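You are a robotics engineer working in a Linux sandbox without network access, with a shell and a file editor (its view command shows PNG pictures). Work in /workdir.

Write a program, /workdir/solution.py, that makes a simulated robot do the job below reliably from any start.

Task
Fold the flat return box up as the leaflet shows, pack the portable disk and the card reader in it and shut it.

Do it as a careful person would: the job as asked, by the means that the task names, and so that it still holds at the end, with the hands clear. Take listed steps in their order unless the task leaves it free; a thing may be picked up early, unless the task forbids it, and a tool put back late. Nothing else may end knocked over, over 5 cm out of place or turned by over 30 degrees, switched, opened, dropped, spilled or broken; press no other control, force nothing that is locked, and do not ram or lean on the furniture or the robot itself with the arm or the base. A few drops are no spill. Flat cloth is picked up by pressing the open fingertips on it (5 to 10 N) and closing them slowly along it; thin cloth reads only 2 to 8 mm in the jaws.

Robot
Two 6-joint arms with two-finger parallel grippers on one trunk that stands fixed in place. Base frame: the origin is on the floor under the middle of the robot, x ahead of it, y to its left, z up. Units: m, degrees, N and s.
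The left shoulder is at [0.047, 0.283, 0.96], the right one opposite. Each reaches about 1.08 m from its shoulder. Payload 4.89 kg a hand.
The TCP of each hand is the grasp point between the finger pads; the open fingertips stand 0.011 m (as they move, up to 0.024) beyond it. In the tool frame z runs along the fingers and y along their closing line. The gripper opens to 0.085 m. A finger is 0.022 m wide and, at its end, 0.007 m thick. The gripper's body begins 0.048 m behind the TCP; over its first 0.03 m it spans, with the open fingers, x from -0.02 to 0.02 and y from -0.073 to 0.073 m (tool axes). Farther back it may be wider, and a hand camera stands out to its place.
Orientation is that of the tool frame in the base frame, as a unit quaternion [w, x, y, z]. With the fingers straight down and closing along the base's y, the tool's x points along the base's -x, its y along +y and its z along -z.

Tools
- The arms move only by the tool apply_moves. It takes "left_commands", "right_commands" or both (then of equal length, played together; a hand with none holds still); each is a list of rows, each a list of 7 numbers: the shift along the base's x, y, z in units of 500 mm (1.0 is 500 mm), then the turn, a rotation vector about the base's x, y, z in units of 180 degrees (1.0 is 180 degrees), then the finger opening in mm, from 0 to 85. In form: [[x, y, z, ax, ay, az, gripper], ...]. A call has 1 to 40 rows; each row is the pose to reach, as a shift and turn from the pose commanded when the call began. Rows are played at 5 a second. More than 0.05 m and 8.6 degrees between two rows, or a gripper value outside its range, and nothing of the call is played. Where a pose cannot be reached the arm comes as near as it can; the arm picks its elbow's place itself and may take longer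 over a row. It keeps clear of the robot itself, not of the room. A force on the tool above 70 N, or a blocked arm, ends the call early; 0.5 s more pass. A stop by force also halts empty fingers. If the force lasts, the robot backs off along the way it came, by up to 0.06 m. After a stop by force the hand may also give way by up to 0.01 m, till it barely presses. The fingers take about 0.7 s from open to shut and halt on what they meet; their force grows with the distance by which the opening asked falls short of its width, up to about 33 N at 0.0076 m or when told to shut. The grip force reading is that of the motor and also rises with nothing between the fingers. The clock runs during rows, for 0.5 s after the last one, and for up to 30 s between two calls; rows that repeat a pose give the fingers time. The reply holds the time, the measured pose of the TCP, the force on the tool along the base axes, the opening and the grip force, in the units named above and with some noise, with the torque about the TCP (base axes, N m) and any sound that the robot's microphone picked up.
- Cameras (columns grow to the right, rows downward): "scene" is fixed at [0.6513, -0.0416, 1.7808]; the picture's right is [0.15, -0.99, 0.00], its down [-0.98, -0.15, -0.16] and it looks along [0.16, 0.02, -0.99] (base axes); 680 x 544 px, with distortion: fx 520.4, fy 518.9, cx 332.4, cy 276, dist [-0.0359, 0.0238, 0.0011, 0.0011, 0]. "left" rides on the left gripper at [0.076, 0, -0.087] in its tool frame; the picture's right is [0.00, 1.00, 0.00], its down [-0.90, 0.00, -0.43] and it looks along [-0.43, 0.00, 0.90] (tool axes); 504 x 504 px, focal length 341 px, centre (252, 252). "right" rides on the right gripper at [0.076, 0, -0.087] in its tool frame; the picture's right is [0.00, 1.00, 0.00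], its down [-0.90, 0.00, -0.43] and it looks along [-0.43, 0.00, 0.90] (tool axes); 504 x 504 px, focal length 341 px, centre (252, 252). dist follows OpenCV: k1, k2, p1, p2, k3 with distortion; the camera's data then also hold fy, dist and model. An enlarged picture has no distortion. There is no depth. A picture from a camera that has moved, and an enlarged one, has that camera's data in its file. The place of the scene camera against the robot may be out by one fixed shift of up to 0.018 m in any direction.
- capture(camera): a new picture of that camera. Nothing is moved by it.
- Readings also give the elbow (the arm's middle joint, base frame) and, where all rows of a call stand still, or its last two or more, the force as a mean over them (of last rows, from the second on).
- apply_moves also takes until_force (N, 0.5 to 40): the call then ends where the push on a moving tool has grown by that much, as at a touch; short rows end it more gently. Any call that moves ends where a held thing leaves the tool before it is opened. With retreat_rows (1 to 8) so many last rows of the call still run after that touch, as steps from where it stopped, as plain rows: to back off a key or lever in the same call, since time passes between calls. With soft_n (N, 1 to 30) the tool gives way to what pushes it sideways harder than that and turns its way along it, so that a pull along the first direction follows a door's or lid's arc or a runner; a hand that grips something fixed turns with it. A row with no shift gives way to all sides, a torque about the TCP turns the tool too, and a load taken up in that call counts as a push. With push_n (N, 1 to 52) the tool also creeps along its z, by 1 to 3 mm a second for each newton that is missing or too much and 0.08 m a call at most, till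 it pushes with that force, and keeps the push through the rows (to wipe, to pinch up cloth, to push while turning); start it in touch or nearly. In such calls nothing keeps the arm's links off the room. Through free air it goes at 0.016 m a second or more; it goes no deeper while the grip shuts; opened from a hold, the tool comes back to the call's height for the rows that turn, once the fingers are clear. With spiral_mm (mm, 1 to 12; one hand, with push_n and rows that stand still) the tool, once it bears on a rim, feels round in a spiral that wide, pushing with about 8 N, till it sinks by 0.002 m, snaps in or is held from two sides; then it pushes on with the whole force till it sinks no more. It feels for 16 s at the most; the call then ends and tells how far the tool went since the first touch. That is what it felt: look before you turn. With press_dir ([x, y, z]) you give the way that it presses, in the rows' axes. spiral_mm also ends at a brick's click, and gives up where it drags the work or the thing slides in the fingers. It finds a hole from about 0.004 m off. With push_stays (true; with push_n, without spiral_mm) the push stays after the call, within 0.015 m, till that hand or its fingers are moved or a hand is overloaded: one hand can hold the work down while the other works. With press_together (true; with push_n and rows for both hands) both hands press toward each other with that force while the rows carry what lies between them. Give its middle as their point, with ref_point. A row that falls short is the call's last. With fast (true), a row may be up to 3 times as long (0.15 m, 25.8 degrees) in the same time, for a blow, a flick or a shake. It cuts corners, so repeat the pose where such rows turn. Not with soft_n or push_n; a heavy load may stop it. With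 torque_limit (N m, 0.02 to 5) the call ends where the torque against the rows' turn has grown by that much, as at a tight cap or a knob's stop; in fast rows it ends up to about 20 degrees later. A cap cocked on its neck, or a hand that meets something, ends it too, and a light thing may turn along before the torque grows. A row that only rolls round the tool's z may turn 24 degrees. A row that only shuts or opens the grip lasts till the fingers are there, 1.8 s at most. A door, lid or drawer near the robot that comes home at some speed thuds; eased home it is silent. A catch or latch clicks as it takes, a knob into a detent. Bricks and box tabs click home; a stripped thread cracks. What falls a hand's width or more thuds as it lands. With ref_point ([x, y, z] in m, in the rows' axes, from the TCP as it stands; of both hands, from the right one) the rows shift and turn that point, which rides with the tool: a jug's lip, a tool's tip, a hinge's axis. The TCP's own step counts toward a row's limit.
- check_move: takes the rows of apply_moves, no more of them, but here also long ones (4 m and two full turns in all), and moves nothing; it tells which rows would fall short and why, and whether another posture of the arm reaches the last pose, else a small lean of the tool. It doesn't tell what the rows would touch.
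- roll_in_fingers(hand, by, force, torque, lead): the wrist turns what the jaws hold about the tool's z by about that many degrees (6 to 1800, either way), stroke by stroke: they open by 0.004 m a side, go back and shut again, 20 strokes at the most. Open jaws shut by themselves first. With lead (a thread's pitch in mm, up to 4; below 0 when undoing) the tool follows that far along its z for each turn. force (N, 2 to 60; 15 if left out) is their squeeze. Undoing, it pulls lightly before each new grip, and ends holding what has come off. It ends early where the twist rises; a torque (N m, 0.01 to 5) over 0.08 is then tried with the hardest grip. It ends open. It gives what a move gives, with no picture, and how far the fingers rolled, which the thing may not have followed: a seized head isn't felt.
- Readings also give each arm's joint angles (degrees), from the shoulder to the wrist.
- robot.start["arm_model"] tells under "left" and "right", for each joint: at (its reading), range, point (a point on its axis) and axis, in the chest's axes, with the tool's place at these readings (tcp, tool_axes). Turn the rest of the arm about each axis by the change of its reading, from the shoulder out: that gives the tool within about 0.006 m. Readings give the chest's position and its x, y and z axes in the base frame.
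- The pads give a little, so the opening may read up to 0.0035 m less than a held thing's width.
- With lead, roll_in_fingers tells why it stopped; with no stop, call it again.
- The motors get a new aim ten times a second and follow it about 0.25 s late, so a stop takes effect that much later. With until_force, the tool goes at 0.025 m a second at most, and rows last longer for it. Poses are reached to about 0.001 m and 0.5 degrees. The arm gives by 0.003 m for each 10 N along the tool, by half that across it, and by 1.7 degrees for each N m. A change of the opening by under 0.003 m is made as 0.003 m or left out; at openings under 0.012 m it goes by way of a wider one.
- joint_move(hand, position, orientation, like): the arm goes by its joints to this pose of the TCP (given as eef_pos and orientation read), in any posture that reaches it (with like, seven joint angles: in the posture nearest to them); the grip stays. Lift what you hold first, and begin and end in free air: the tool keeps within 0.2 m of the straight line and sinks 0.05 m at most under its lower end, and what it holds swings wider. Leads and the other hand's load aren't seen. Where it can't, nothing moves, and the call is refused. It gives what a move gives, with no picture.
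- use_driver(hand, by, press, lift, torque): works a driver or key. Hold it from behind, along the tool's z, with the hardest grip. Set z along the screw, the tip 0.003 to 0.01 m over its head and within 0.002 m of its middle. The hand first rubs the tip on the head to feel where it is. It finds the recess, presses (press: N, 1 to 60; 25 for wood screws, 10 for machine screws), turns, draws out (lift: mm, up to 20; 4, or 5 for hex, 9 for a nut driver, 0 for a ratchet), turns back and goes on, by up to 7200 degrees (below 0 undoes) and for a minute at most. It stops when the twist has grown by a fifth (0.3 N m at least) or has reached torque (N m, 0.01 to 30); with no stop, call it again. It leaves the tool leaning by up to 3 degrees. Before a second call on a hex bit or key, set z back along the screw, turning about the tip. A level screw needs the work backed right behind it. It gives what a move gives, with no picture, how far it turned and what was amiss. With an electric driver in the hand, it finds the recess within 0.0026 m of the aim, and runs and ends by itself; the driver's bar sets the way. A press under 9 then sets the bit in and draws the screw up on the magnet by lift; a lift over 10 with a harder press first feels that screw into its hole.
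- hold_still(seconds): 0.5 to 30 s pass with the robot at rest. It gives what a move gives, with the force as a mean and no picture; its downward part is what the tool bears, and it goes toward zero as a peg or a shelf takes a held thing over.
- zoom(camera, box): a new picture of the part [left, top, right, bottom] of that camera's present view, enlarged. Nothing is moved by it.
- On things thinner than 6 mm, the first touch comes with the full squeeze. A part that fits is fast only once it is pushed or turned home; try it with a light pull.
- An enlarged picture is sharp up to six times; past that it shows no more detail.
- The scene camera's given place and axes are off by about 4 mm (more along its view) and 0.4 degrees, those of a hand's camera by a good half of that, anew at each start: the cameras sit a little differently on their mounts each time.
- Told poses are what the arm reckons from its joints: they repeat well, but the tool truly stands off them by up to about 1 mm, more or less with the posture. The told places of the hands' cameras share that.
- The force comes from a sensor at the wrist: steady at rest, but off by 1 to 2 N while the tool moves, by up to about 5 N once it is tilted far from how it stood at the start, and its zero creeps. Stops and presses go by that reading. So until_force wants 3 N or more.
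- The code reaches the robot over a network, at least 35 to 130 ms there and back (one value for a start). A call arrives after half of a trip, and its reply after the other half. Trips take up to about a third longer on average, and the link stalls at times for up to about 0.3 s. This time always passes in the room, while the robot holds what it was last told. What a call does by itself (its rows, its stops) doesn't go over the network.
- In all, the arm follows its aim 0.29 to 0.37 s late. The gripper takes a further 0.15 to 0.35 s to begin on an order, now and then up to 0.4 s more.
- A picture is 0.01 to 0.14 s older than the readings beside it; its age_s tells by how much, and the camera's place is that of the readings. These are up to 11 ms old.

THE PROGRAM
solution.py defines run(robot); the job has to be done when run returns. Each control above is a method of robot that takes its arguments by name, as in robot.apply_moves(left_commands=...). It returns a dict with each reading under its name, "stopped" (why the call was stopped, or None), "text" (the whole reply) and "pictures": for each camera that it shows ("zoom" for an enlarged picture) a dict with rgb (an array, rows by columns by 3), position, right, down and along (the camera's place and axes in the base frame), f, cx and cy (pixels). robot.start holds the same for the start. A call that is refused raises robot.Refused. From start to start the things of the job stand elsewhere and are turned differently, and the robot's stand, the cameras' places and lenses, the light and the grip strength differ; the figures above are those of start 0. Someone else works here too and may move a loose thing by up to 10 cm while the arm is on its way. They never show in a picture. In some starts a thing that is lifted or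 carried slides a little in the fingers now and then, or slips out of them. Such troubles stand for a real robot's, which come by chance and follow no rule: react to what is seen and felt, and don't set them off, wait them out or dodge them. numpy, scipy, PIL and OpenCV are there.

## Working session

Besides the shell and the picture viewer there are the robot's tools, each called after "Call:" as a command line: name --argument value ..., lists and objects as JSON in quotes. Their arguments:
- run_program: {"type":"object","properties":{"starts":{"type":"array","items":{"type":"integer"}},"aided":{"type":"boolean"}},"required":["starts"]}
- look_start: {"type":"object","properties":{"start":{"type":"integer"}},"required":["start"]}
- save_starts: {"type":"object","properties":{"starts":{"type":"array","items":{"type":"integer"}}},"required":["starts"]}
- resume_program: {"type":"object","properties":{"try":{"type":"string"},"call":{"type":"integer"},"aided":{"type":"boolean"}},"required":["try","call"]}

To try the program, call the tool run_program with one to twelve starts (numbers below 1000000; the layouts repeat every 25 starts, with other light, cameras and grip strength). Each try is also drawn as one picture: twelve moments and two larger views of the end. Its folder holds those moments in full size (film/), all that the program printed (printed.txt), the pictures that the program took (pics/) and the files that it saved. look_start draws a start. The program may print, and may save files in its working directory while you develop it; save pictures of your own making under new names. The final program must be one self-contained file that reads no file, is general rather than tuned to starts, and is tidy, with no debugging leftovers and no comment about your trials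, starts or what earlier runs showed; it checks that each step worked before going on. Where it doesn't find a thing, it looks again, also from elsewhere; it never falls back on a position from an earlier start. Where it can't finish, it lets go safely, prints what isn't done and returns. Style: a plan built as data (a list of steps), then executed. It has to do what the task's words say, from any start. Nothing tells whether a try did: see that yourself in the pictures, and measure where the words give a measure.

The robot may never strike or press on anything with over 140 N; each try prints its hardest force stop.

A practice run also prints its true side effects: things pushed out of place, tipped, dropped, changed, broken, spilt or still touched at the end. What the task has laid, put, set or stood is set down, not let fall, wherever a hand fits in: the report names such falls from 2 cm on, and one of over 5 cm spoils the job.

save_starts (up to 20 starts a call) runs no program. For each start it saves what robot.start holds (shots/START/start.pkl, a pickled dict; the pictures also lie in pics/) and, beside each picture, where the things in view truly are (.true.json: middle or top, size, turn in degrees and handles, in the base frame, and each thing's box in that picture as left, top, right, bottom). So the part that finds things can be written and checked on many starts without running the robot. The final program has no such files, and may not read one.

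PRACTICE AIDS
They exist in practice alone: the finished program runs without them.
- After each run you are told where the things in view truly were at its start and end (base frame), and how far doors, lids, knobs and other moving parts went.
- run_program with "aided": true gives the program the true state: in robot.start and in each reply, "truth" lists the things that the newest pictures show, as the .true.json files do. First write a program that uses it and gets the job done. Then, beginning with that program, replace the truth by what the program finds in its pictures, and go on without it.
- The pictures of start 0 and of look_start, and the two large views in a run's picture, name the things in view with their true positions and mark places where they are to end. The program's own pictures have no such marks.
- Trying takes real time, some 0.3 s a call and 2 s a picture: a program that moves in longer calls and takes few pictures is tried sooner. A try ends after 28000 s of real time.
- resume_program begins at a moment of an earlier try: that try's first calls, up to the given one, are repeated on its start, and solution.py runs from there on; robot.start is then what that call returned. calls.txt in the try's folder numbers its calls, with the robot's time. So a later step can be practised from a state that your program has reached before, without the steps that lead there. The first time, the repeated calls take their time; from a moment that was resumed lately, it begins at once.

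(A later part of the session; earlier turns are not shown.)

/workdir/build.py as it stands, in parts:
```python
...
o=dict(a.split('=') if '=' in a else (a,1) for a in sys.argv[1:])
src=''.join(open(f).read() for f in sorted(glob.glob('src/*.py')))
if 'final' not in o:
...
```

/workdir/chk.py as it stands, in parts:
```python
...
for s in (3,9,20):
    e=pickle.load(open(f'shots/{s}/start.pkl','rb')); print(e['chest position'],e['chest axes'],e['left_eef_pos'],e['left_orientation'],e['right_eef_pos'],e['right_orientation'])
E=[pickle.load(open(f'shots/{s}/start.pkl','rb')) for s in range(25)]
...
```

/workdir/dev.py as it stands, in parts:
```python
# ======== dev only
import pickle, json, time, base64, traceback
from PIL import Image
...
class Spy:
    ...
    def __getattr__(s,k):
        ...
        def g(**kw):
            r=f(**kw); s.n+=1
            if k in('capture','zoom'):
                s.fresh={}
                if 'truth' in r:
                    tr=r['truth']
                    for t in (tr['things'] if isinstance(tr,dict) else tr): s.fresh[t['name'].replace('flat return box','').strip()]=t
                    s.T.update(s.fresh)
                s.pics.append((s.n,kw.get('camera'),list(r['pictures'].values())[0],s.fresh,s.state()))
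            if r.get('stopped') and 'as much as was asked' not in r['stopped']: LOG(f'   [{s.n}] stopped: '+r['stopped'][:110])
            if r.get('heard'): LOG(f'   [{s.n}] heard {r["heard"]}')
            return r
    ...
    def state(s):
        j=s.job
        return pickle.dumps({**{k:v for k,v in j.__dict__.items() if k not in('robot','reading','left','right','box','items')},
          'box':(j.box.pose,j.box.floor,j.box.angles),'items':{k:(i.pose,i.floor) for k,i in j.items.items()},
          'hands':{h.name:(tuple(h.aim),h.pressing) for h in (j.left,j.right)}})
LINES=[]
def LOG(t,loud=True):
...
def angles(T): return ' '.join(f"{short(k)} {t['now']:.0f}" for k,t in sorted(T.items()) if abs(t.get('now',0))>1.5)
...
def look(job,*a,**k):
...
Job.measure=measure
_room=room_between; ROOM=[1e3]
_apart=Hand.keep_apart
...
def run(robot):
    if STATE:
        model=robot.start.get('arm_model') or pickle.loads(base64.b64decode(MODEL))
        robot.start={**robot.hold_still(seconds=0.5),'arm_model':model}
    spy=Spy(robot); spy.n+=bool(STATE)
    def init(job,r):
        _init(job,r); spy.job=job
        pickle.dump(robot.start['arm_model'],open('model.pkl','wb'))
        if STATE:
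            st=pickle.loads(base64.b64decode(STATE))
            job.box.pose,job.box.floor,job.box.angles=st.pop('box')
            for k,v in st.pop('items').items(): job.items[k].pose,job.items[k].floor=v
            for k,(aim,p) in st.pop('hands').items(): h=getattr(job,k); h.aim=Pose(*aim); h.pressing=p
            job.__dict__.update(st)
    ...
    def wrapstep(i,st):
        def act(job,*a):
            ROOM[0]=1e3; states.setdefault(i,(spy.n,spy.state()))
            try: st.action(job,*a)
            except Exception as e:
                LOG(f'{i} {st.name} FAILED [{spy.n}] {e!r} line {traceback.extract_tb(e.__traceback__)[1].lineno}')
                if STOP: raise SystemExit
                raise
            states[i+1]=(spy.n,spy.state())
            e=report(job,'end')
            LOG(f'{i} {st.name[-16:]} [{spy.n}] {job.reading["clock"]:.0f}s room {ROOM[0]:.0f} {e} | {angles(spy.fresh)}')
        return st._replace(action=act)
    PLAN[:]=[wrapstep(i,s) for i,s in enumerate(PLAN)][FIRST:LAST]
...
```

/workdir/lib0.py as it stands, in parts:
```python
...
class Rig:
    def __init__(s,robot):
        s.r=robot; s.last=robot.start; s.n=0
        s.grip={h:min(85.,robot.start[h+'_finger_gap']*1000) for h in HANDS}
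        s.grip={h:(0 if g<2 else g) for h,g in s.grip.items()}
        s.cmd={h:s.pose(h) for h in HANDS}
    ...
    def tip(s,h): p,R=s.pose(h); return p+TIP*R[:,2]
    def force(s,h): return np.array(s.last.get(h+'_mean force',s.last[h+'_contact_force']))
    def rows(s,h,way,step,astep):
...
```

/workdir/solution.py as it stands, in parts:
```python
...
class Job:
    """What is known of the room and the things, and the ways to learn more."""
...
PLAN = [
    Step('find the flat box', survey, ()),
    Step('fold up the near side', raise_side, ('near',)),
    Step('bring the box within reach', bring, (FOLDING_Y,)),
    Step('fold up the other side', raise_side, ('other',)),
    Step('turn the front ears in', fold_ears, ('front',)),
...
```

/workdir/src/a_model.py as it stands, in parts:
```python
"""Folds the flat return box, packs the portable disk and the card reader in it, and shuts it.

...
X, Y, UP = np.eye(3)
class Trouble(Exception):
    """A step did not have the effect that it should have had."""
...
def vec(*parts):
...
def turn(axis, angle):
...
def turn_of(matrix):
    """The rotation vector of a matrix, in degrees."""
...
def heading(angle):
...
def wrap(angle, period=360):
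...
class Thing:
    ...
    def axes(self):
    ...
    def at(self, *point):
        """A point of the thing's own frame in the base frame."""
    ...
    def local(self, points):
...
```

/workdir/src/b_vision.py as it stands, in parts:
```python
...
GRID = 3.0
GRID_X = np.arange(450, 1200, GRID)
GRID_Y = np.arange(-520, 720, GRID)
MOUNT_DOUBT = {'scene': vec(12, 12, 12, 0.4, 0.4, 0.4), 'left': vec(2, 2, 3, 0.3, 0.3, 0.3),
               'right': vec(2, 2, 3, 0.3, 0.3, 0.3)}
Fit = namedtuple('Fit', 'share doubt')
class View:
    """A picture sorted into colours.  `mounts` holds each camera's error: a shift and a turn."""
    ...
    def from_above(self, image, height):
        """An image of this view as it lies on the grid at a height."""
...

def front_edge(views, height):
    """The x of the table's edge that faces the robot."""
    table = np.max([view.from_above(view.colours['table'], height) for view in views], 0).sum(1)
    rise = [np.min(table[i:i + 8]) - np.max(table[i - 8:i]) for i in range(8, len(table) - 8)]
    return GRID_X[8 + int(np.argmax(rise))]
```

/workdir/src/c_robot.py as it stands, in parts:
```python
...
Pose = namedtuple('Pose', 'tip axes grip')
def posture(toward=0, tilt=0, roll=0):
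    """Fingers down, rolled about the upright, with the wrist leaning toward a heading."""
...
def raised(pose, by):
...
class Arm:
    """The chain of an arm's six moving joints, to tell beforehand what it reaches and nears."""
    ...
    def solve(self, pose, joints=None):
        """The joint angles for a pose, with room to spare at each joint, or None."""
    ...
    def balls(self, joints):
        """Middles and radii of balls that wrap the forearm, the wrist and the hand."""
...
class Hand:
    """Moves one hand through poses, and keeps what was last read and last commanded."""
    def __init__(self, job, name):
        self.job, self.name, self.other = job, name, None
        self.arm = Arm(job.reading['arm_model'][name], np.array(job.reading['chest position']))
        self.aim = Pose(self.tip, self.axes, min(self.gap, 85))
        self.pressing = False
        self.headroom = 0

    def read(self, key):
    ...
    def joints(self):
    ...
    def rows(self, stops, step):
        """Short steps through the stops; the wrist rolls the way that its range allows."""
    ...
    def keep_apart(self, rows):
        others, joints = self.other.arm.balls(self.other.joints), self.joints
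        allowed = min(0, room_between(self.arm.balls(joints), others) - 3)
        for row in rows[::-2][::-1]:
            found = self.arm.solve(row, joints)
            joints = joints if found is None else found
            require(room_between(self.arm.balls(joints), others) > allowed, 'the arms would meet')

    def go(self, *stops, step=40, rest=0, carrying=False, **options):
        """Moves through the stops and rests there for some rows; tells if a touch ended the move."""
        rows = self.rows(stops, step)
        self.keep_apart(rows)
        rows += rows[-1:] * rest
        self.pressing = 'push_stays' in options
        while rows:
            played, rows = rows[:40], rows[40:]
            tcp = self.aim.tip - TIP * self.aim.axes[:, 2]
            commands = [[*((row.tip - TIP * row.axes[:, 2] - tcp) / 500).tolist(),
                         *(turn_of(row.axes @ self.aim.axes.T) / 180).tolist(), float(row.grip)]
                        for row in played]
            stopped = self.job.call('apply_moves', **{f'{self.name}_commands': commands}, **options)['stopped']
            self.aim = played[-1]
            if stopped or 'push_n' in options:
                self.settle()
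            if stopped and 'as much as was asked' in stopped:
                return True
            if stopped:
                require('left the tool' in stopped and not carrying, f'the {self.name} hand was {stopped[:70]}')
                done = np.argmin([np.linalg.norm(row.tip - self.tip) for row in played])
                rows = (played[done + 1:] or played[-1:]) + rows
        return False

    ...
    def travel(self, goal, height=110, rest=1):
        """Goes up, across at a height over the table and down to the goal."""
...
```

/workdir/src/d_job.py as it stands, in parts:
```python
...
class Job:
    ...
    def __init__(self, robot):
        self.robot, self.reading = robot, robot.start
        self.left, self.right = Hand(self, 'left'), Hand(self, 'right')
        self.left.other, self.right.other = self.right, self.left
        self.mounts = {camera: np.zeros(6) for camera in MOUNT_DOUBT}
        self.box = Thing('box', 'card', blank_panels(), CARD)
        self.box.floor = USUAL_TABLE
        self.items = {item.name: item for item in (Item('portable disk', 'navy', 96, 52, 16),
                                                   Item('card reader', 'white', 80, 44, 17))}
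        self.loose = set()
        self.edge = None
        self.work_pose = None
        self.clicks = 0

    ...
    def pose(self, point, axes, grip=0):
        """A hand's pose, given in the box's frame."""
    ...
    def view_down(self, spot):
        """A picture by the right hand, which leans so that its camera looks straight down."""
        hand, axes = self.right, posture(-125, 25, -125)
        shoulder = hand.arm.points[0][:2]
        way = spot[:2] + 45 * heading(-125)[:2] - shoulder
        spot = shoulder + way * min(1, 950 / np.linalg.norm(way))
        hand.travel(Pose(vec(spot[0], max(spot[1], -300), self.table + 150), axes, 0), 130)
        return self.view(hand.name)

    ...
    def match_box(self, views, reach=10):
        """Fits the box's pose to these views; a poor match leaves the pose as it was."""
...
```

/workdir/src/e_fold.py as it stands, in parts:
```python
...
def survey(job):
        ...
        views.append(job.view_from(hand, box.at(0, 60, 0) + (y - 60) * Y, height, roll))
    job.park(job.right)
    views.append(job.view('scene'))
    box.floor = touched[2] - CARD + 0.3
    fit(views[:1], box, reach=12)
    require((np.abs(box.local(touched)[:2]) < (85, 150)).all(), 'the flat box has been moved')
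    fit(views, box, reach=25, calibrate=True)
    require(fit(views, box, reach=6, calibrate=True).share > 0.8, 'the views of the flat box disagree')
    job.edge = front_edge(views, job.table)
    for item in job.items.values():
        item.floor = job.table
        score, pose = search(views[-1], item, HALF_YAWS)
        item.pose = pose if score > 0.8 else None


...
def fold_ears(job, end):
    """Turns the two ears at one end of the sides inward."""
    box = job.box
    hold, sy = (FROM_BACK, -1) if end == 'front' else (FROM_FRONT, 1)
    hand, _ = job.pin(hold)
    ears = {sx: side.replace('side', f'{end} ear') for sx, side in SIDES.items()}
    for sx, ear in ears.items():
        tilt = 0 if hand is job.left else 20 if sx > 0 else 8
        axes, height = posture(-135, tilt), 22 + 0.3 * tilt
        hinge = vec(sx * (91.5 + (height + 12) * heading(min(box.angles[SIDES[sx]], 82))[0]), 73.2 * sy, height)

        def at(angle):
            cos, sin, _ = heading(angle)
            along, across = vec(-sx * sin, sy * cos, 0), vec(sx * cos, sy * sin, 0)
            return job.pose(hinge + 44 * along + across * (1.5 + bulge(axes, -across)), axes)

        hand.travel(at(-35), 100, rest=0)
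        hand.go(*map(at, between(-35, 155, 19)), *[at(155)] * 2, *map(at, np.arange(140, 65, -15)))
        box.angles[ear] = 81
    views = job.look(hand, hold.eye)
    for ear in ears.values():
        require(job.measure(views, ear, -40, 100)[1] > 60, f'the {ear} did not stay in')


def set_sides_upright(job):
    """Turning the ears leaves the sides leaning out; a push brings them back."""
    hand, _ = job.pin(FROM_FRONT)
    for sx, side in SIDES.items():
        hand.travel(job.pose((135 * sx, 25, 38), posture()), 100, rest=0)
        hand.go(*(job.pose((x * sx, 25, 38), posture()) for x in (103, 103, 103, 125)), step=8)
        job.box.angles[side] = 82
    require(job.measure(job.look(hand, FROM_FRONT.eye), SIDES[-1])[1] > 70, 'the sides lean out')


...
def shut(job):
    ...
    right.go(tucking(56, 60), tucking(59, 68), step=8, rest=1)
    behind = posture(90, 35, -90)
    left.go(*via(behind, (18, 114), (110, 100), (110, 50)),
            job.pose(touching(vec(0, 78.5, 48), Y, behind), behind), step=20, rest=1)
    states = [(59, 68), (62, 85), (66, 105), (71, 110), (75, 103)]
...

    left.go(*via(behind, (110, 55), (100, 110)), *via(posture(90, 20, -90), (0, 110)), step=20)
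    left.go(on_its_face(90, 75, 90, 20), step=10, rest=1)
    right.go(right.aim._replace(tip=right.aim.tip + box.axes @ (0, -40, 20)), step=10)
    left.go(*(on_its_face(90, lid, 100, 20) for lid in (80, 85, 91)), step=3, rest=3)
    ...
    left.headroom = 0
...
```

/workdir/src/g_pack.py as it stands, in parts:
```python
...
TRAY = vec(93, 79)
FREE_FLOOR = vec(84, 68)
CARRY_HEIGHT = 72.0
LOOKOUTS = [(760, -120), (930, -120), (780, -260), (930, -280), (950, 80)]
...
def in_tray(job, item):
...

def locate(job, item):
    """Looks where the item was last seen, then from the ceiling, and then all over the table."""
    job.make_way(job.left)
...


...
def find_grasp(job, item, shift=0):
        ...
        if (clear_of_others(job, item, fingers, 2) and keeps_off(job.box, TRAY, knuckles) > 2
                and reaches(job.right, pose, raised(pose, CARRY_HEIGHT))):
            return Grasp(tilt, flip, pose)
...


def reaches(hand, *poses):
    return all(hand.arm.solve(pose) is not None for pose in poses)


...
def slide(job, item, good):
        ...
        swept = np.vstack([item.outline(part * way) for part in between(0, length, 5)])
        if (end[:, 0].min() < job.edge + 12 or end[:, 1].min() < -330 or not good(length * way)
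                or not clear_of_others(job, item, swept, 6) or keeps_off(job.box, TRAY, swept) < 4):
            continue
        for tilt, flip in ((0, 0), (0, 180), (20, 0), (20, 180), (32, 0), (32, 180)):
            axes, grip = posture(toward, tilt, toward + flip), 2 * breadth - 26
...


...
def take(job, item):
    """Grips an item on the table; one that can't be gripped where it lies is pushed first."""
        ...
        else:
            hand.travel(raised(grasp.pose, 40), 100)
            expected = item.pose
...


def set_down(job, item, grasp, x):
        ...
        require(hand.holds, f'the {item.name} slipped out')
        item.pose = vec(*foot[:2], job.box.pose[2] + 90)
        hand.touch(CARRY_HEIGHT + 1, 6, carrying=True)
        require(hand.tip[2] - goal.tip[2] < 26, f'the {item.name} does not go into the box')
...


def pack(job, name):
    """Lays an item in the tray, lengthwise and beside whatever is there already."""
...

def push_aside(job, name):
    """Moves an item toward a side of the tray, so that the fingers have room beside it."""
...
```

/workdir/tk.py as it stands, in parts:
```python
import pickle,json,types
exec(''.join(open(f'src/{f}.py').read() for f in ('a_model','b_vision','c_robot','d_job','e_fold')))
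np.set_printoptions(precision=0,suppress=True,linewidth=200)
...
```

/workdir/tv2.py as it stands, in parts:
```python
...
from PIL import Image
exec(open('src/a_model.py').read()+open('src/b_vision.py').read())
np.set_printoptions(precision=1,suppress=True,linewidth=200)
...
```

```bash
cd /workdir; python3 - <<'E'
p='src/g_pack.py'; s=open(p).read()
s=s.replace('''        item.pose = vec(*foot[:2], job.box.pose[2] + 90)
''','')
a=s.index('def pack(job'); b=s.index('def push_aside')
s=s[:a]+'''def look_in_tray(job, item):
    """Measures the tray anew and makes sure that the item lies in it."""
    view = job.view_down(job.box.pose)
    if not job.match_box([view]):
        job.look(job.right, (0, -40))
        view = job.view_down(job.box.pose)
    require(seen(job, item, view) and in_tray(job, item), f'the {item.name} is not in the box')


def pack(job, name):
    """Lays an item in the tray, lengthwise and beside whatever is there already."""
    item = job.items[name]
    taken = [job.box.local(other.at(0, 0, 0))[0] for other in job.items.values()
             if other is not item and in_tray(job, other)]
    locate(job, item)
    if not in_tray(job, item):
        set_down(job, item, take(job, item), -24 * np.sign(taken[0]) if taken else 22)
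    look_in_tray(job, item)


'''+s[b:]
s=s.replace('''        locate(job, item)
    raise Trouble(f'the {name} does not move aside')''','''        look_in_tray(job, item)
    raise Trouble(f'the {name} does not move aside')''')
s=s.replace("FREE_FLOOR = vec(84, 68)\n","")
open(p,'w').write(s)

p='dev.py'; s=open(p).read()
s=s.replace("r=f(**kw); s.n+=1","t0=time.time(); r=f(**kw); s.n+=1; WALL[k=='apply_moves']+=time.time()-t0")
s=s.replace("LINES=[]","LINES=[]; WALL=[0,0]; T00=time.time()")
s=s.replace('''room {ROOM[0]:.0f} {e} | {angles(spy.fresh)}')''','''room {ROOM[0]:.0f} {e} | {angles(spy.fresh)}')
            LOG(f'      wall {time.time()-T00:.0f} pics {WALL[0]:.0f} moves {WALL[1]:.0f} cpu {time.process_time():.0f}',False)''')
s=s.replace("(h.aim),h.pressing)","(h.aim),h.pressing,h.headroom)").replace("for k,(aim,p) in","for k,(aim,p,hr) in").replace("h.pressing=p","h.pressing=p; h.headroom=hr")
s=s.replace("_room=room_between;","""_seen=seen
def seen(job,item,view):
    r=_seen(job,item,view); t=job.robot.fresh.get(item.name); e=''
    if t and r: e=np.r_[item.pose[:2]-1000*np.array(t['centre'][:2]),wrap(item.pose[2]-t['yaw'],180)]
    LOG(f'   [{job.robot.n}] seen {item.name} {item.pose} err {e} '+(f'in box {job.box.local(item.at(0,0,0))}' if r and in_tray(job,item) else ''),False); return r
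_go=Hand.go
def go(h,*a,**k):
    r=_go(h,*a,**k); j=h.job
    if j.box.pose is not None: LOG(f'        ({j.robot.n}) {sys._getframe(1).f_code.co_name} {h.name[0]} {j.box.local(h.tip)} F {j.box.axes.T@h.force} gap {h.gap:.1f}'+(' touch' if r else ''),False)
    return r
Hand.go=go
_room=room_between;""").replace("import pickle,","import sys, pickle,")
open(p,'w').write(s)
E
cat > dry.py <<'E'
"""kinematic dry run: dry.py starts..."""
import pickle,json,types,sys,glob,time
exec(''.join(open(f).read() for f in sorted(glob.glob('src/*.py'))))
np.set_printoptions(precision=0,suppress=True,linewidth=200)
V='v' in sys.argv
class Fake:
    Refused=type('Refused',(Exception,),{})
    def __init__(s,d):
        s.start=d; s.r={k:v for k,v in d.items() if k!='pictures'}; s.t=0; s.pics=0; s.bad=[]; s.elbow=99
        s.arm={n:Arm(d['arm_model'][n],np.array(d['chest position'])) for n in('left','right')}
    def apply_moves(s,**k):
        n='left' if 'left_commands' in k else 'right'; rows=k[n+'_commands']; r=s.r=dict(s.r)
        p0=1000*np.array(r[n+'_eef_pos']); R0=Rotation.from_quat(np.roll(r[n+'_orientation'],-1)).as_matrix()
        q=np.array(r[n+'_joint angles'],float); last=(p0,R0); assert len(rows)<=40
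        for row in rows:
            p=p0+500*np.array(row[:3]); R=turn(180*np.array(row[3:6]),1)@R0
            assert np.linalg.norm(p-last[0])<50 and np.linalg.norm(turn_of(R@last[1].T))<8.6,(np.linalg.norm(p-last[0]),np.linalg.norm(turn_of(R@last[1].T))); last=p,R
            assert 0<=row[6]<=85
            j=s.arm[n].solve(Pose(p+24*R[:,2],R,0),q[Arm.JOINTS])
            if j is None: s.bad.append((n,(p+24*R[:,2]).round()))
            else: q[Arm.JOINTS]=j; s.elbow=min(s.elbow,j[2])
        s.t+=len(rows)*.2+.7
        r[n+'_eef_pos']=p/1000; r[n+'_orientation']=np.roll(Rotation.from_matrix(R).as_quat(),1); r[n+'_joint angles']=q; r[n+'_finger_gap']=rows[-1][6]/1000
        r['stopped']=None; r[n+'_contact_force']=[0,0,30*('push_n' in k)]; return r
def require(h,t):
    if not h and any(w in t for w in('meet','reach','stands')): print('      !!',t,sys._getframe(1).f_code.co_name,[sys._getframe(i).f_lineno for i in(2,3)],round(ROOM[0]))
def view(job,c): job.robot.pics+=1; return c
Job.view=view; Job.match_box=lambda *a,**k:True; Job.measure=lambda *a,**k:(90,90)
fit=lambda *a,**k:Fit(1,0); front_edge=lambda *a:EDGE
search=lambda v,t,y:(1,TRUE[t.name].copy())
ROOM=[1e3]; _rb=room_between; _ap=Hand.keep_apart
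def ap(h,rows):
    global room_between
    def rb(a,b): r=_rb(a,b); ROOM[0]=min(ROOM[0],r); return r
    room_between=rb; _ap(h,rows); room_between=_rb
Hand.keep_apart=ap
_sj=Hand.set_jaws
def sj(h,g,rest=2):
    _sj(h,g,rest)
    if g==0: h.job.reading[h.name+'_finger_gap']=0.003
Hand.set_jaws=sj
_sl=slide
def slide(job,item,good):
    b=item.pose; _sl(job,item,good); TRUE[item.name]=item.pose; print('      slide',item.name,b,'->',item.pose)
_sd=set_down
def set_down(job,item,g,x):
    if V: print('      grasp',g.tilt,g.flip)
    _sd(job,item,g,x); TRUE[item.name]=vec(*job.box.at(47 if x>0 else x,3,0)[:2],90)
for s in [int(a) for a in sys.argv[1:] if a.isdigit()]:
    d=pickle.load(open(f'shots/{s}/start.pkl','rb')); T={}
    for f in glob.glob(f'shots/{s}/pics/*.true.json'): T.update({t['name']:t for t in json.load(open(f))['things']})
    TRUE={k.replace('flat return ',''):vec(t['centre'][0]*1000,t['centre'][1]*1000,t['yaw']) for k,t in T.items() if k in('flat return box','portable disk','card reader')}
    TRUE.setdefault('card reader',vec(1010,-120,-66))
    EDGE=650 if s%2==0 else 600
    r=Fake(d); job=Job(r); print('start',s)
    only=[int(a[1:]) for a in sys.argv if a[0]=='@']
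    for i,st in enumerate(PLAN):
        ROOM[0]=1e3; r.bad=[]; r.elbow=99
        if only and i not in only: continue
        try: st.action(job,*st.arguments)
        except Trouble as e: print('      TROUBLE',e)
        if i==0: job.box.floor=740; [setattr(it,'floor',740) for it in job.items.values()]
        if V or r.bad or ROOM[0]<8: print(f'  {i} {st.name}: t {r.t:.0f} pics {r.pics} room {ROOM[0]:.0f} elbow {r.elbow:.0f}',len(r.bad),r.bad[:1],r.bad[-1:])
E
time python3 dry.py v 0
```

```text
start 0
  0 find the flat box: t 39 pics 8 room 276 elbow 30 0 [] []
  1 fold up the near side: t 80 pics 10 room 31 elbow 52 0 [] []
  2 bring the box within reach: t 102 pics 12 room 87 elbow 52 0 [] []
  3 fold up the other side: t 144 pics 14 room 34 elbow 31 0 [] []
  4 turn the back ears in: t 165 pics 16 room 37 elbow 47 0 [] []
  5 turn the front ears in: t 198 pics 18 room 46 elbow 13 1 [('right', array([902., 125., 840.]))] [('right', array([902., 125., 840.]))]
      !! the arms would meet keep_apart [35, 548] -2
  6 set the sides upright: t 225 pics 20 room -2 elbow 36 0 [] []
  7 clear the work place: t 225 pics 20 room 1000 elbow 99 0 [] []
  8 crease the inner wall: t 269 pics 22 room 21 elbow 36 0 [] []
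      !! the arms would meet keep_apart [35, 548] -1
  9 lock the front wall: t 335 pics 23 room -1 elbow 36 0 [] []
  10 fold the flap: t 379 pics 25 room 31 elbow 41 0 [] []
  11 fold the near wing: t 411 pics 27 room 25 elbow 77 0 [] []
  12 fold the far wing: t 442 pics 29 room 35 elbow 43 0 [] []
  13 raise the lid: t 473 pics 31 room 41 elbow 41 0 [] []
      grasp 15 0
  14 pack the portable disk: t 503 pics 34 room 104 elbow 40 0 [] []
  15 make room beside the disk: t 503 pics 34 room 1000 elbow 99 0 [] []
      grasp 15 0
  16 pack the card reader: t 528 pics 37 room 185 elbow 18 0 [] []
      !! the arms would meet keep_apart [35, 548] -1
  17 shut the box: t 583 pics 39 room -1 elbow 65 0 [] []
real	0m28.865s
user	0m21.291s
sys	0m0.521s
```

```bash
cd /workdir; sed -i 's/tilt = 0 if hand is job.left else 20 if sx > 0 else 8/tilt = 0 if hand is job.left else 25 if sx > 0 else 8/' src/e_fold.py
python3 - <<'E'
p='dry.py'; s=open(p).read()
s=s.replace("[sys._getframe(i).f_lineno for i in(2,3)],round(ROOM[0]))","[(sys._getframe(i).f_code.co_name,sys._getframe(i).f_lineno) for i in(4,5)],round(ROOM[0]),*WHERE())")
s=s.replace("def view(job,c)","""def WHERE():
    f=sys._getframe(2).f_locals
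    if 'others' not in f: return ()
    a=f['self'].arm.balls(f['joints']); b=f['others']; D=np.linalg.norm(a[0][:,None]-b[0],axis=2)-a[1][:,None]-b[1]; i,j=np.unravel_index(D.argmin(),D.shape)
    return f['self'].name,job.box.local(f['row'].tip),job.box.local(f['self'].other.tip),divmod(int(i),8),divmod(int(j),8)
def view(job,c)""")
open(p,'w').write(s)
E
python3 dry.py 0
```

```text
start 0
      !! the arms would meet keep_apart [('travel', 584), ('set_sides_upright', 972)] -2 left [-14.  25. 100.] [-15. -35.  13.] (5, 0) (4, 7)
  6 set the sides upright: t 225 pics 20 room -2 elbow 36 0 [] []
      !! the arms would meet keep_apart [('lock_front', 1013), ('<module>', 65)] -1 left [ 45. -74.  66.] [  0. -73.  14.] (5, 0) (4, 0)
  9 lock the front wall: t 336 pics 23 room -1 elbow 36 0 [] []
      !! the arms would meet keep_apart [('shut', 1107), ('<module>', 65)] -1 left [  0. -20.  83.] [  0. -74.  61.] (4, 0) (4, 7)
  17 shut the box: t 584 pics 39 room -1 elbow 65 0 [] []
```

```bash
cd /workdir; sed -i 's/(135 \* sx, 25, 38)/(135 * sx, 45, 38)/; s/(x \* sx, 25, 38)/(x * sx, 45, 38)/; s/on_its_face(90, 75, 90, 20)/on_its_face(90, 75, 82, 20)/' src/e_fold.py; sed -i 's/allowed = min(0, room_between/allowed = min(-5, room_between/' src/c_robot.py; sed -i 's/or ROOM\[0\]<8:/or ROOM[0]<(8 if i not in (9,17) else -3):/' dry.py
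export OMP_NUM_THREADS=1 OPENBLAS_NUM_THREADS=1; (python3 dry.py $(seq 0 12) > /tmp/d1.txt 2>&1 &) ; python3 dry.py $(seq 13 24) > /tmp/d2.txt 2>&1; sleep 30; cat /tmp/d1.txt /tmp/d2.txt | cut -c1-200
```

```text
start 0
start 1
start 2
start 3
start 4
start 5
start 6
start 7
start 8
start 9
      slide card reader [813. -44. -60.] -> [828. -70. -60.]
start 10
start 11
start 12
start 13
start 14
start 15
start 16
  16 pack the card reader: t 537 pics 37 room 226 elbow 9 1 [('right', array([1025., -331.,  840.]))] [('right', array([1025., -331.,  840.]))]
start 17
      slide card reader [ 961. -164.   97.] -> [ 931. -168.   97.]
start 18
      TROUBLE the portable disk cannot be pushed to a better place
start 19
      slide portable disk [752. -58.  84.] -> [749. -88.  84.]
      slide card reader [960. -58. -71.] -> [894. -81. -71.]
start 20
start 21
      slide card reader [ 994. -121.  -47.] -> [ 972. -141.  -47.]
start 22
      slide card reader [816. -12. 162.] -> [801. -60. 162.]
start 23
      slide card reader [1009. -125.  -66.] -> [ 927. -162.  -66.]
  16 pack the card reader: t 540 pics 38 room 179 elbow 8 1 [('right', array([ 926., -160.,  840.]))] [('right', array([ 926., -160.,  840.]))]
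start 24
```

```bash
cd /workdir; cat > /tmp/t.py <<'E'
import pickle,json,types,sys,glob,time
exec(''.join(open(f).read() for f in sorted(glob.glob('src/*.py'))))
np.set_printoptions(precision=0,suppress=True,linewidth=200)
d=pickle.load(open(f'shots/18/start.pkl','rb')); job=Job(types.SimpleNamespace(start=d)); A=job.right.arm
print(A.limits,A.points[0])
t=[t for t in json.load(open(f'shots/18/pics/000_scene.true.json'))['things'] if t['name']=='portable disk'][0]; print(t)
for tilt in (25,32,38,45,50):
  for roll in (0,180,90,270,20,-30):
    toward=211; p=vec(*(1000*np.array(t['centre'][:2])),752)-heading(toward)*52
    print(tilt,roll,[A.solve(Pose(p+UP*h,posture(toward,tilt,toward+roll),0)) for h in (0,45,90)])
E
python3 /tmp/t.py
```

```text
[[-170.  -95.    2.  -66. -170. -175.]
 [ 170.  112.  164.  273.  170.  175.]] [  60. -420.  960.]
{'name': 'portable disk', 'centre': [1.008, -0.06, 0.748], 'size': [0.096, 0.052, 0.016], 'yaw': -59.0, 'tilt': 0, 'foot_top_z': [0.74, 0.756], 'box': [428, 158, 491, 209]}
25 0 [None, None, None]
25 180 [None, None, None]
25 90 [None, None, None]
25 270 [None, None, None]
25 20 [None, None, None]
25 -30 [None, None, None]
32 0 [None, None, None]
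32 180 [None, None, None]
32 90 [None, None, None]
32 270 [None, None, None]
32 20 [None, None, None]
32 -30 [None, None, None]
38 0 [None, array([ 11.,  86.,  10., 133.,  78., 164.]), array([ 11.,  83.,   9., 129.,  78., 164.])]
38 180 [None, array([ 11.,  86.,  10., 133.,  78., -16.]), array([ 11.,  83.,  10., 129.,  78., -16.])]
38 90 [None, array([ 11.,  86.,  10., 133.,  78.,  74.]), array([ 11.,  83.,   9., 129.,  78.,  74.])]
38 270 [None, array([  11.,   86.,   10.,  133.,   78., -106.]), array([  11.,   83.,    9.,  129.,   78., -106.])]
38 20 [None, array([ 11.,  86.,  10., 133.,  78., 144.]), array([ 11.,  83.,   9., 129.,  78., 144.])]
38 -30 [None, array([  11.,   86.,   10.,  133.,   78., -166.]), array([  11.,   83.,    9.,  129.,   78., -166.])]
45 0 [array([ 10.,  86.,  22., 151.,  76., 165.]), array([ 10.,  81.,  25., 149.,  76., 165.]), array([ 10.,  78.,  25., 146.,  76., 165.])]
45 180 [array([ 10.,  86.,  22., 151.,  76., -15.]), array([ 10.,  81.,  25., 149.,  76., -15.]), array([ 10.,  78.,  25., 146.,  76., -15.])]
45 90 [array([ 10.,  86.,  22., 151.,  76.,  75.]), array([ 10.,  81.,  25., 149.,  76.,  75.]), array([ 10.,  78.,  25., 146.,  76.,  75.])]
45 270 [array([  10.,   86.,   22.,  151.,   76., -105.]), array([  10.,   81.,   25.,  149.,   76., -105.]), array([  10.,   78.,   25.,  146.,   76., -105.])]
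45 20 [array([ 10.,  86.,  22., 151.,  76., 145.]), array([ 10.,  81.,  25., 149.,  76., 145.]), array([ 10.,  78.,  25., 146.,  76., 145.])]
45 -30 [array([  10.,   86.,   22.,  151.,   76., -165.]), array([  10.,   81.,   25.,  149.,   76., -165.]), array([  10.,   78.,   25.,  146.,   76., -165.])]
50 0 [array([ 10.,  85.,  26., 160.,  74., 166.]), array([ 10.,  81.,  29., 158.,  74., 166.]), array([ 10.,  77.,  31., 156.,  74., 166.])]
50 180 [array([ 10.,  85.,  26., 160.,  74., -14.]), array([ 10.,  81.,  29., 158.,  74., -14.]), array([ 10.,  77.,  31., 156.,  74., -14.])]
50 90 [array([ 10.,  85.,  26., 160.,  74.,  76.]), array([ 10.,  81.,  29., 158.,  74.,  76.]), array([ 10.,  77.,  31., 156.,  74.,  76.])]
50 270 [array([  10.,   85.,   26.,  160.,   74., -104.]), array([  10.,   81.,   29.,  158.,   74., -104.]), array([  10.,   77.,   31.,  156.,   74., -104.])]
50 20 [array([ 10.,  85.,  26., 160.,  74., 146.]), array([ 10.,  81.,  29., 158.,  74., 146.]), array([ 10.,  77.,  31., 156.,  74., 146.])]
50 -30 [array([  10.,   85.,   26.,  160.,   74., -164.]), array([  10.,   81.,   29.,  158.,   74., -164.]), array([  10.,   77.,   31.,  156.,   74., -164.])]
```

```bash
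cd /workdir; python3 - <<'E'
p='src/g_pack.py'; s=open(p).read()
s=s.replace("((0, 0), (0, 180), (20, 0), (20, 180), (32, 0), (32, 180))","((0, 0), (0, 180), (25, 0), (25, 180), (38, 0), (48, 0))")
s=s.replace('''    return all(hand.arm.solve(pose) is not None for pose in poses)''','''    """Whether the arm gets to these poses with its elbow still bent."""
    return all(joints is not None and joints[2] > 15 for joints in map(hand.arm.solve, poses))''')
s=s.replace("reaches(job.right, pose, raised(pose, CARRY_HEIGHT))","reaches(job.right, pose, raised(pose, 90))").replace("hand.travel(raised(grasp.pose, 40), 100)","hand.travel(raised(grasp.pose, 40), 90)")
open(p,'w').write(s)
E
python3 dry.py 16 18 23 4 @0 @2 @7 @9 @14 @16| cut -c1-200; python3 build.py loud=0
```

```text
start 16
Traceback (most recent call last):
  File "/workdir/dry.py", line 65, in <module>
    try: st.action(job,*st.arguments)
         ~~~~~~~~~^^^^^^^^^^^^^^^^^^^
  File "<string>", line 820, in bring
  File "/workdir/dry.py", line 26, in require
    if not h and any(w in t for w in('meet','reach','stands')): print('      !!',t,sys._getframe(1).f_code.co_name,[(sys._getframe(i).f_code.co_name,sys._getframe(i).f_lineno) for i in(4,5)],round(ROOM[0]),*WHERE())
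                                                                                                                     ~~~~~~~~~~~~~^^^
ValueError: call stack is not deep enough
```

```bash
cd /workdir; python3 dry.py 16 18 23 4 @0 @1 @2 @7 @9 @14 @16| cut -c1-200; python3 build.py loud=0
```

```text
start 16
      TROUBLE the card reader cannot be pushed to a better place
start 18
      slide portable disk [1008.  -60.  -59.] -> [ 897. -127.  -59.]
start 23
      slide card reader [1009. -125.  -66.] -> [ 909. -170.  -66.]
start 4
```

```bash
cd /workdir; cat > /tmp/t.py <<'E'
import pickle,json,types,sys,glob,time
exec(''.join(open(f).read() for f in sorted(glob.glob('src/*.py'))))
from PIL import Image
ims=[]
for s in range(25):
    d=pickle.load(open(f'shots/{s}/start.pkl','rb')); m={c:np.zeros(6) for c in MOUNT_DOUBT}
    v=View('scene',d['pictures']['scene'],m)
    T=v.from_above(v.colours['table'],740)
    p=T.sum(0); rise=[np.min(p[i:i+8])-np.max(p[i-8:i]) for i in range(8,len(p)-8)]
    print(s,front_edge([v],740),GRID_Y[8+int(np.argmax(rise))],end=' | ')
    im=v.from_above(d['pictures']['scene']['rgb'],740)[::-1,::-1]
    ims.append(cv2.resize(im,(300,182)))
Image.fromarray(np.uint8(np.vstack([np.hstack(ims[i:i+5]) for i in range(0,25,5)]))).save('v/m.png')
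E
python3 /tmp/t.py
```

```text
0 657.0 -295.0 | 1 660.0 -301.0 | 2 606.0 -298.0 | 3 594.0 -307.0 | 4 654.0 -307.0 | 5 594.0 -247.0 | 6 609.0 -307.0 | 7 648.0 -307.0 | 8 657.0 -250.0 | 9 648.0 -256.0 | 10 600.0 -310.0 | 11 594.0 -400.0 | 12 600.0 -253.0 | 13 606.0 -298.0 | 14 600.0 -349.0 | 15 600.0 -307.0 | 16 642.0 -400.0 | 17 642.0 -304.0 | 18 594.0 -301.0 | 19 597.0 -301.0 | 20 606.0 -295.0 | 21 597.0 -244.0 | 22 642.0 -247.0 | 23 597.0 -307.0 | 24 648.0 -250.0 | 
```

View /workdir/v/m.png

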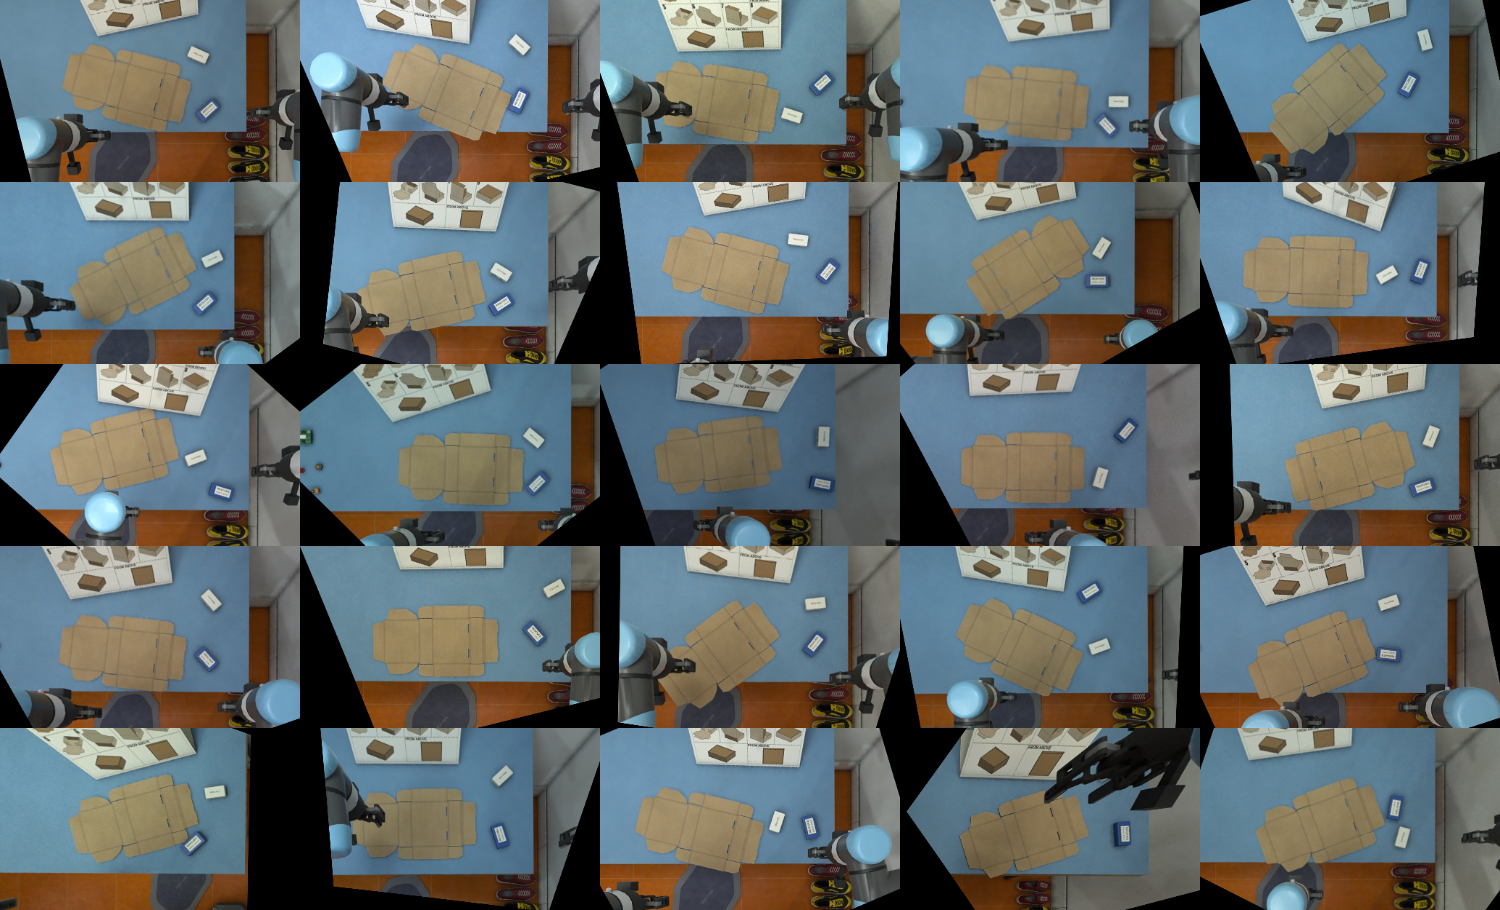

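```bash
cd /workdir; cat > /tmp/t.py <<'E'
import pickle,json,types,sys,glob,time
exec(''.join(open(f).read() for f in sorted(glob.glob('src/*.py'))))
from PIL import Image
ims=[]
GRID_X=np.arange(0,1200,4.);GRID_Y=np.arange(-900,100,4.)
for s in (0,5,8,9,22,24,16,14):
    d=pickle.load(open(f'shots/{s}/start.pkl','rb')); m={c:np.zeros(6) for c in MOUNT_DOUBT}
    v=View('scene',d['pictures']['scene'],m)
    im=v.from_above(d['pictures']['scene']['rgb'],0)[::-1,::-1].copy()
    for y in(-400,-500,-600,-700): im[::6,int((96-y)/4)]=(0,255,0)
    ims.append(im)
Image.fromarray(np.uint8(np.vstack([np.hstack(ims[i:i+4]) for i in range(0,8,4)]))).save('v/m.png')
E
python3 /tmp/t.py
```

```text
(no output)
```

View /workdir/v/m.png

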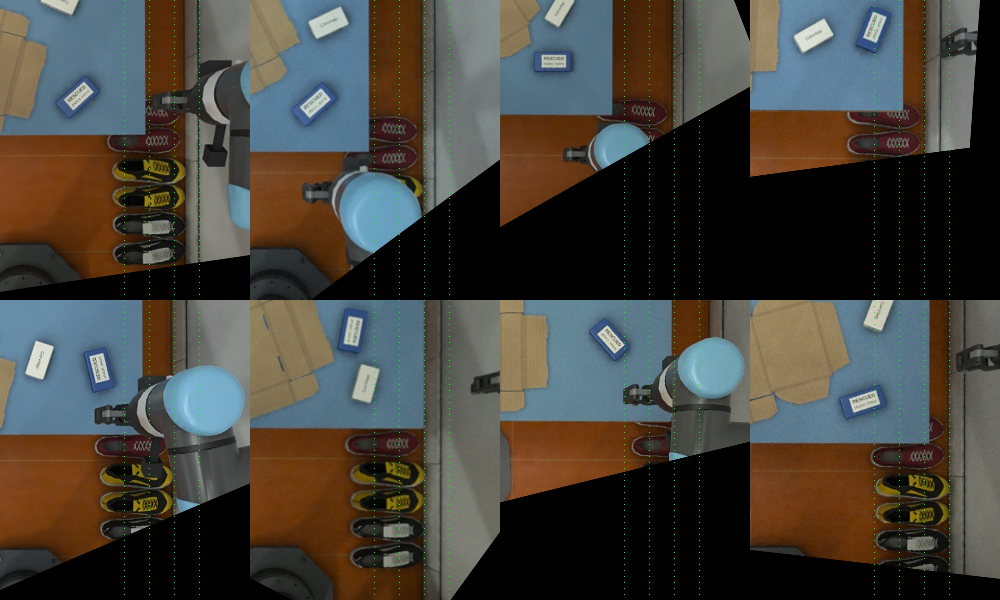

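```bash
cd /workdir; python3 - <<'E'
p='src/b_vision.py'; s=open(p).read()
a=s.index('def front_edge')
s=s[:a]+'''def table_corner(views, height):
    """The x of the table's edge that faces the robot, and the y of its right edge."""
    table = np.max([view.from_above(view.colours['table'], height) for view in views], 0)
    corner = []
    for grid, counts in ((GRID_X, table.sum(1)), (GRID_Y, table.sum(0))):
        rise = [np.min(counts[i:i + 8]) - np.max(counts[i - 8:i]) for i in range(8, len(grid) // 2)]
        corner.append(grid[8 + int(np.argmax(rise))])
    return np.array(corner)
'''
s=s.replace("GRID_X = np.arange(450, 1200, GRID)\nGRID_Y = np.arange(-520, 720, GRID)","GRID_X = np.arange(450, 1200, GRID)\nGRID_Y = np.arange(-560, 720, GRID)")
s=s.replace("for i in range(8, len(grid) // 2)]","for i in range(8, len(grid) * 2 // 5)]")
open(p,'w').write(s)
import re
for f in ('d_job','e_fold','g_pack'):
    p=f'src/{f}.py'; s=open(p).read()
    s=s.replace("job.edge = front_edge(views, job.table)","job.corner = table_corner(views, job.table)").replace("self.edge = None","self.corner = None")
    s=s.replace("end[:, 0].min() < job.edge + 12 or end[:, 1].min() < -330 or","(end[:, :2].min(0) < job.corner + 8).any() or")
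    s=s.replace("job.edge","job.corner[0]").replace("max(spot[1], -300)","max(spot[1], self.corner[1])")
    open(p,'w').write(s)
p='dry.py'; s=open(p).read()
s=s.replace("front_edge=lambda *a:EDGE","table_corner=lambda *a:EDGE").replace("EDGE=650 if s%2==0 else 600","EDGE=_tc([View('scene',d['pictures']['scene'],{'scene':np.zeros(6)})],740)").replace("V='v' in sys.argv","V='v' in sys.argv; _tc=table_corner")
open(p,'w').write(s)
E
python3 dry.py 16 18 22 9 @0 @1 @2 @7 @9 @14 @16| cut -c1-200; python3 build.py loud=0
```

```text
start 16
      slide card reader [1024. -329.  -61.] -> [ 998. -344.  -61.]
start 18
      slide portable disk [1008.  -60.  -59.] -> [ 897. -127.  -59.]
start 22
      slide card reader [816. -12. 162.] -> [801. -60. 162.]
start 9
      slide card reader [813. -44. -60.] -> [828. -70. -60.]
```

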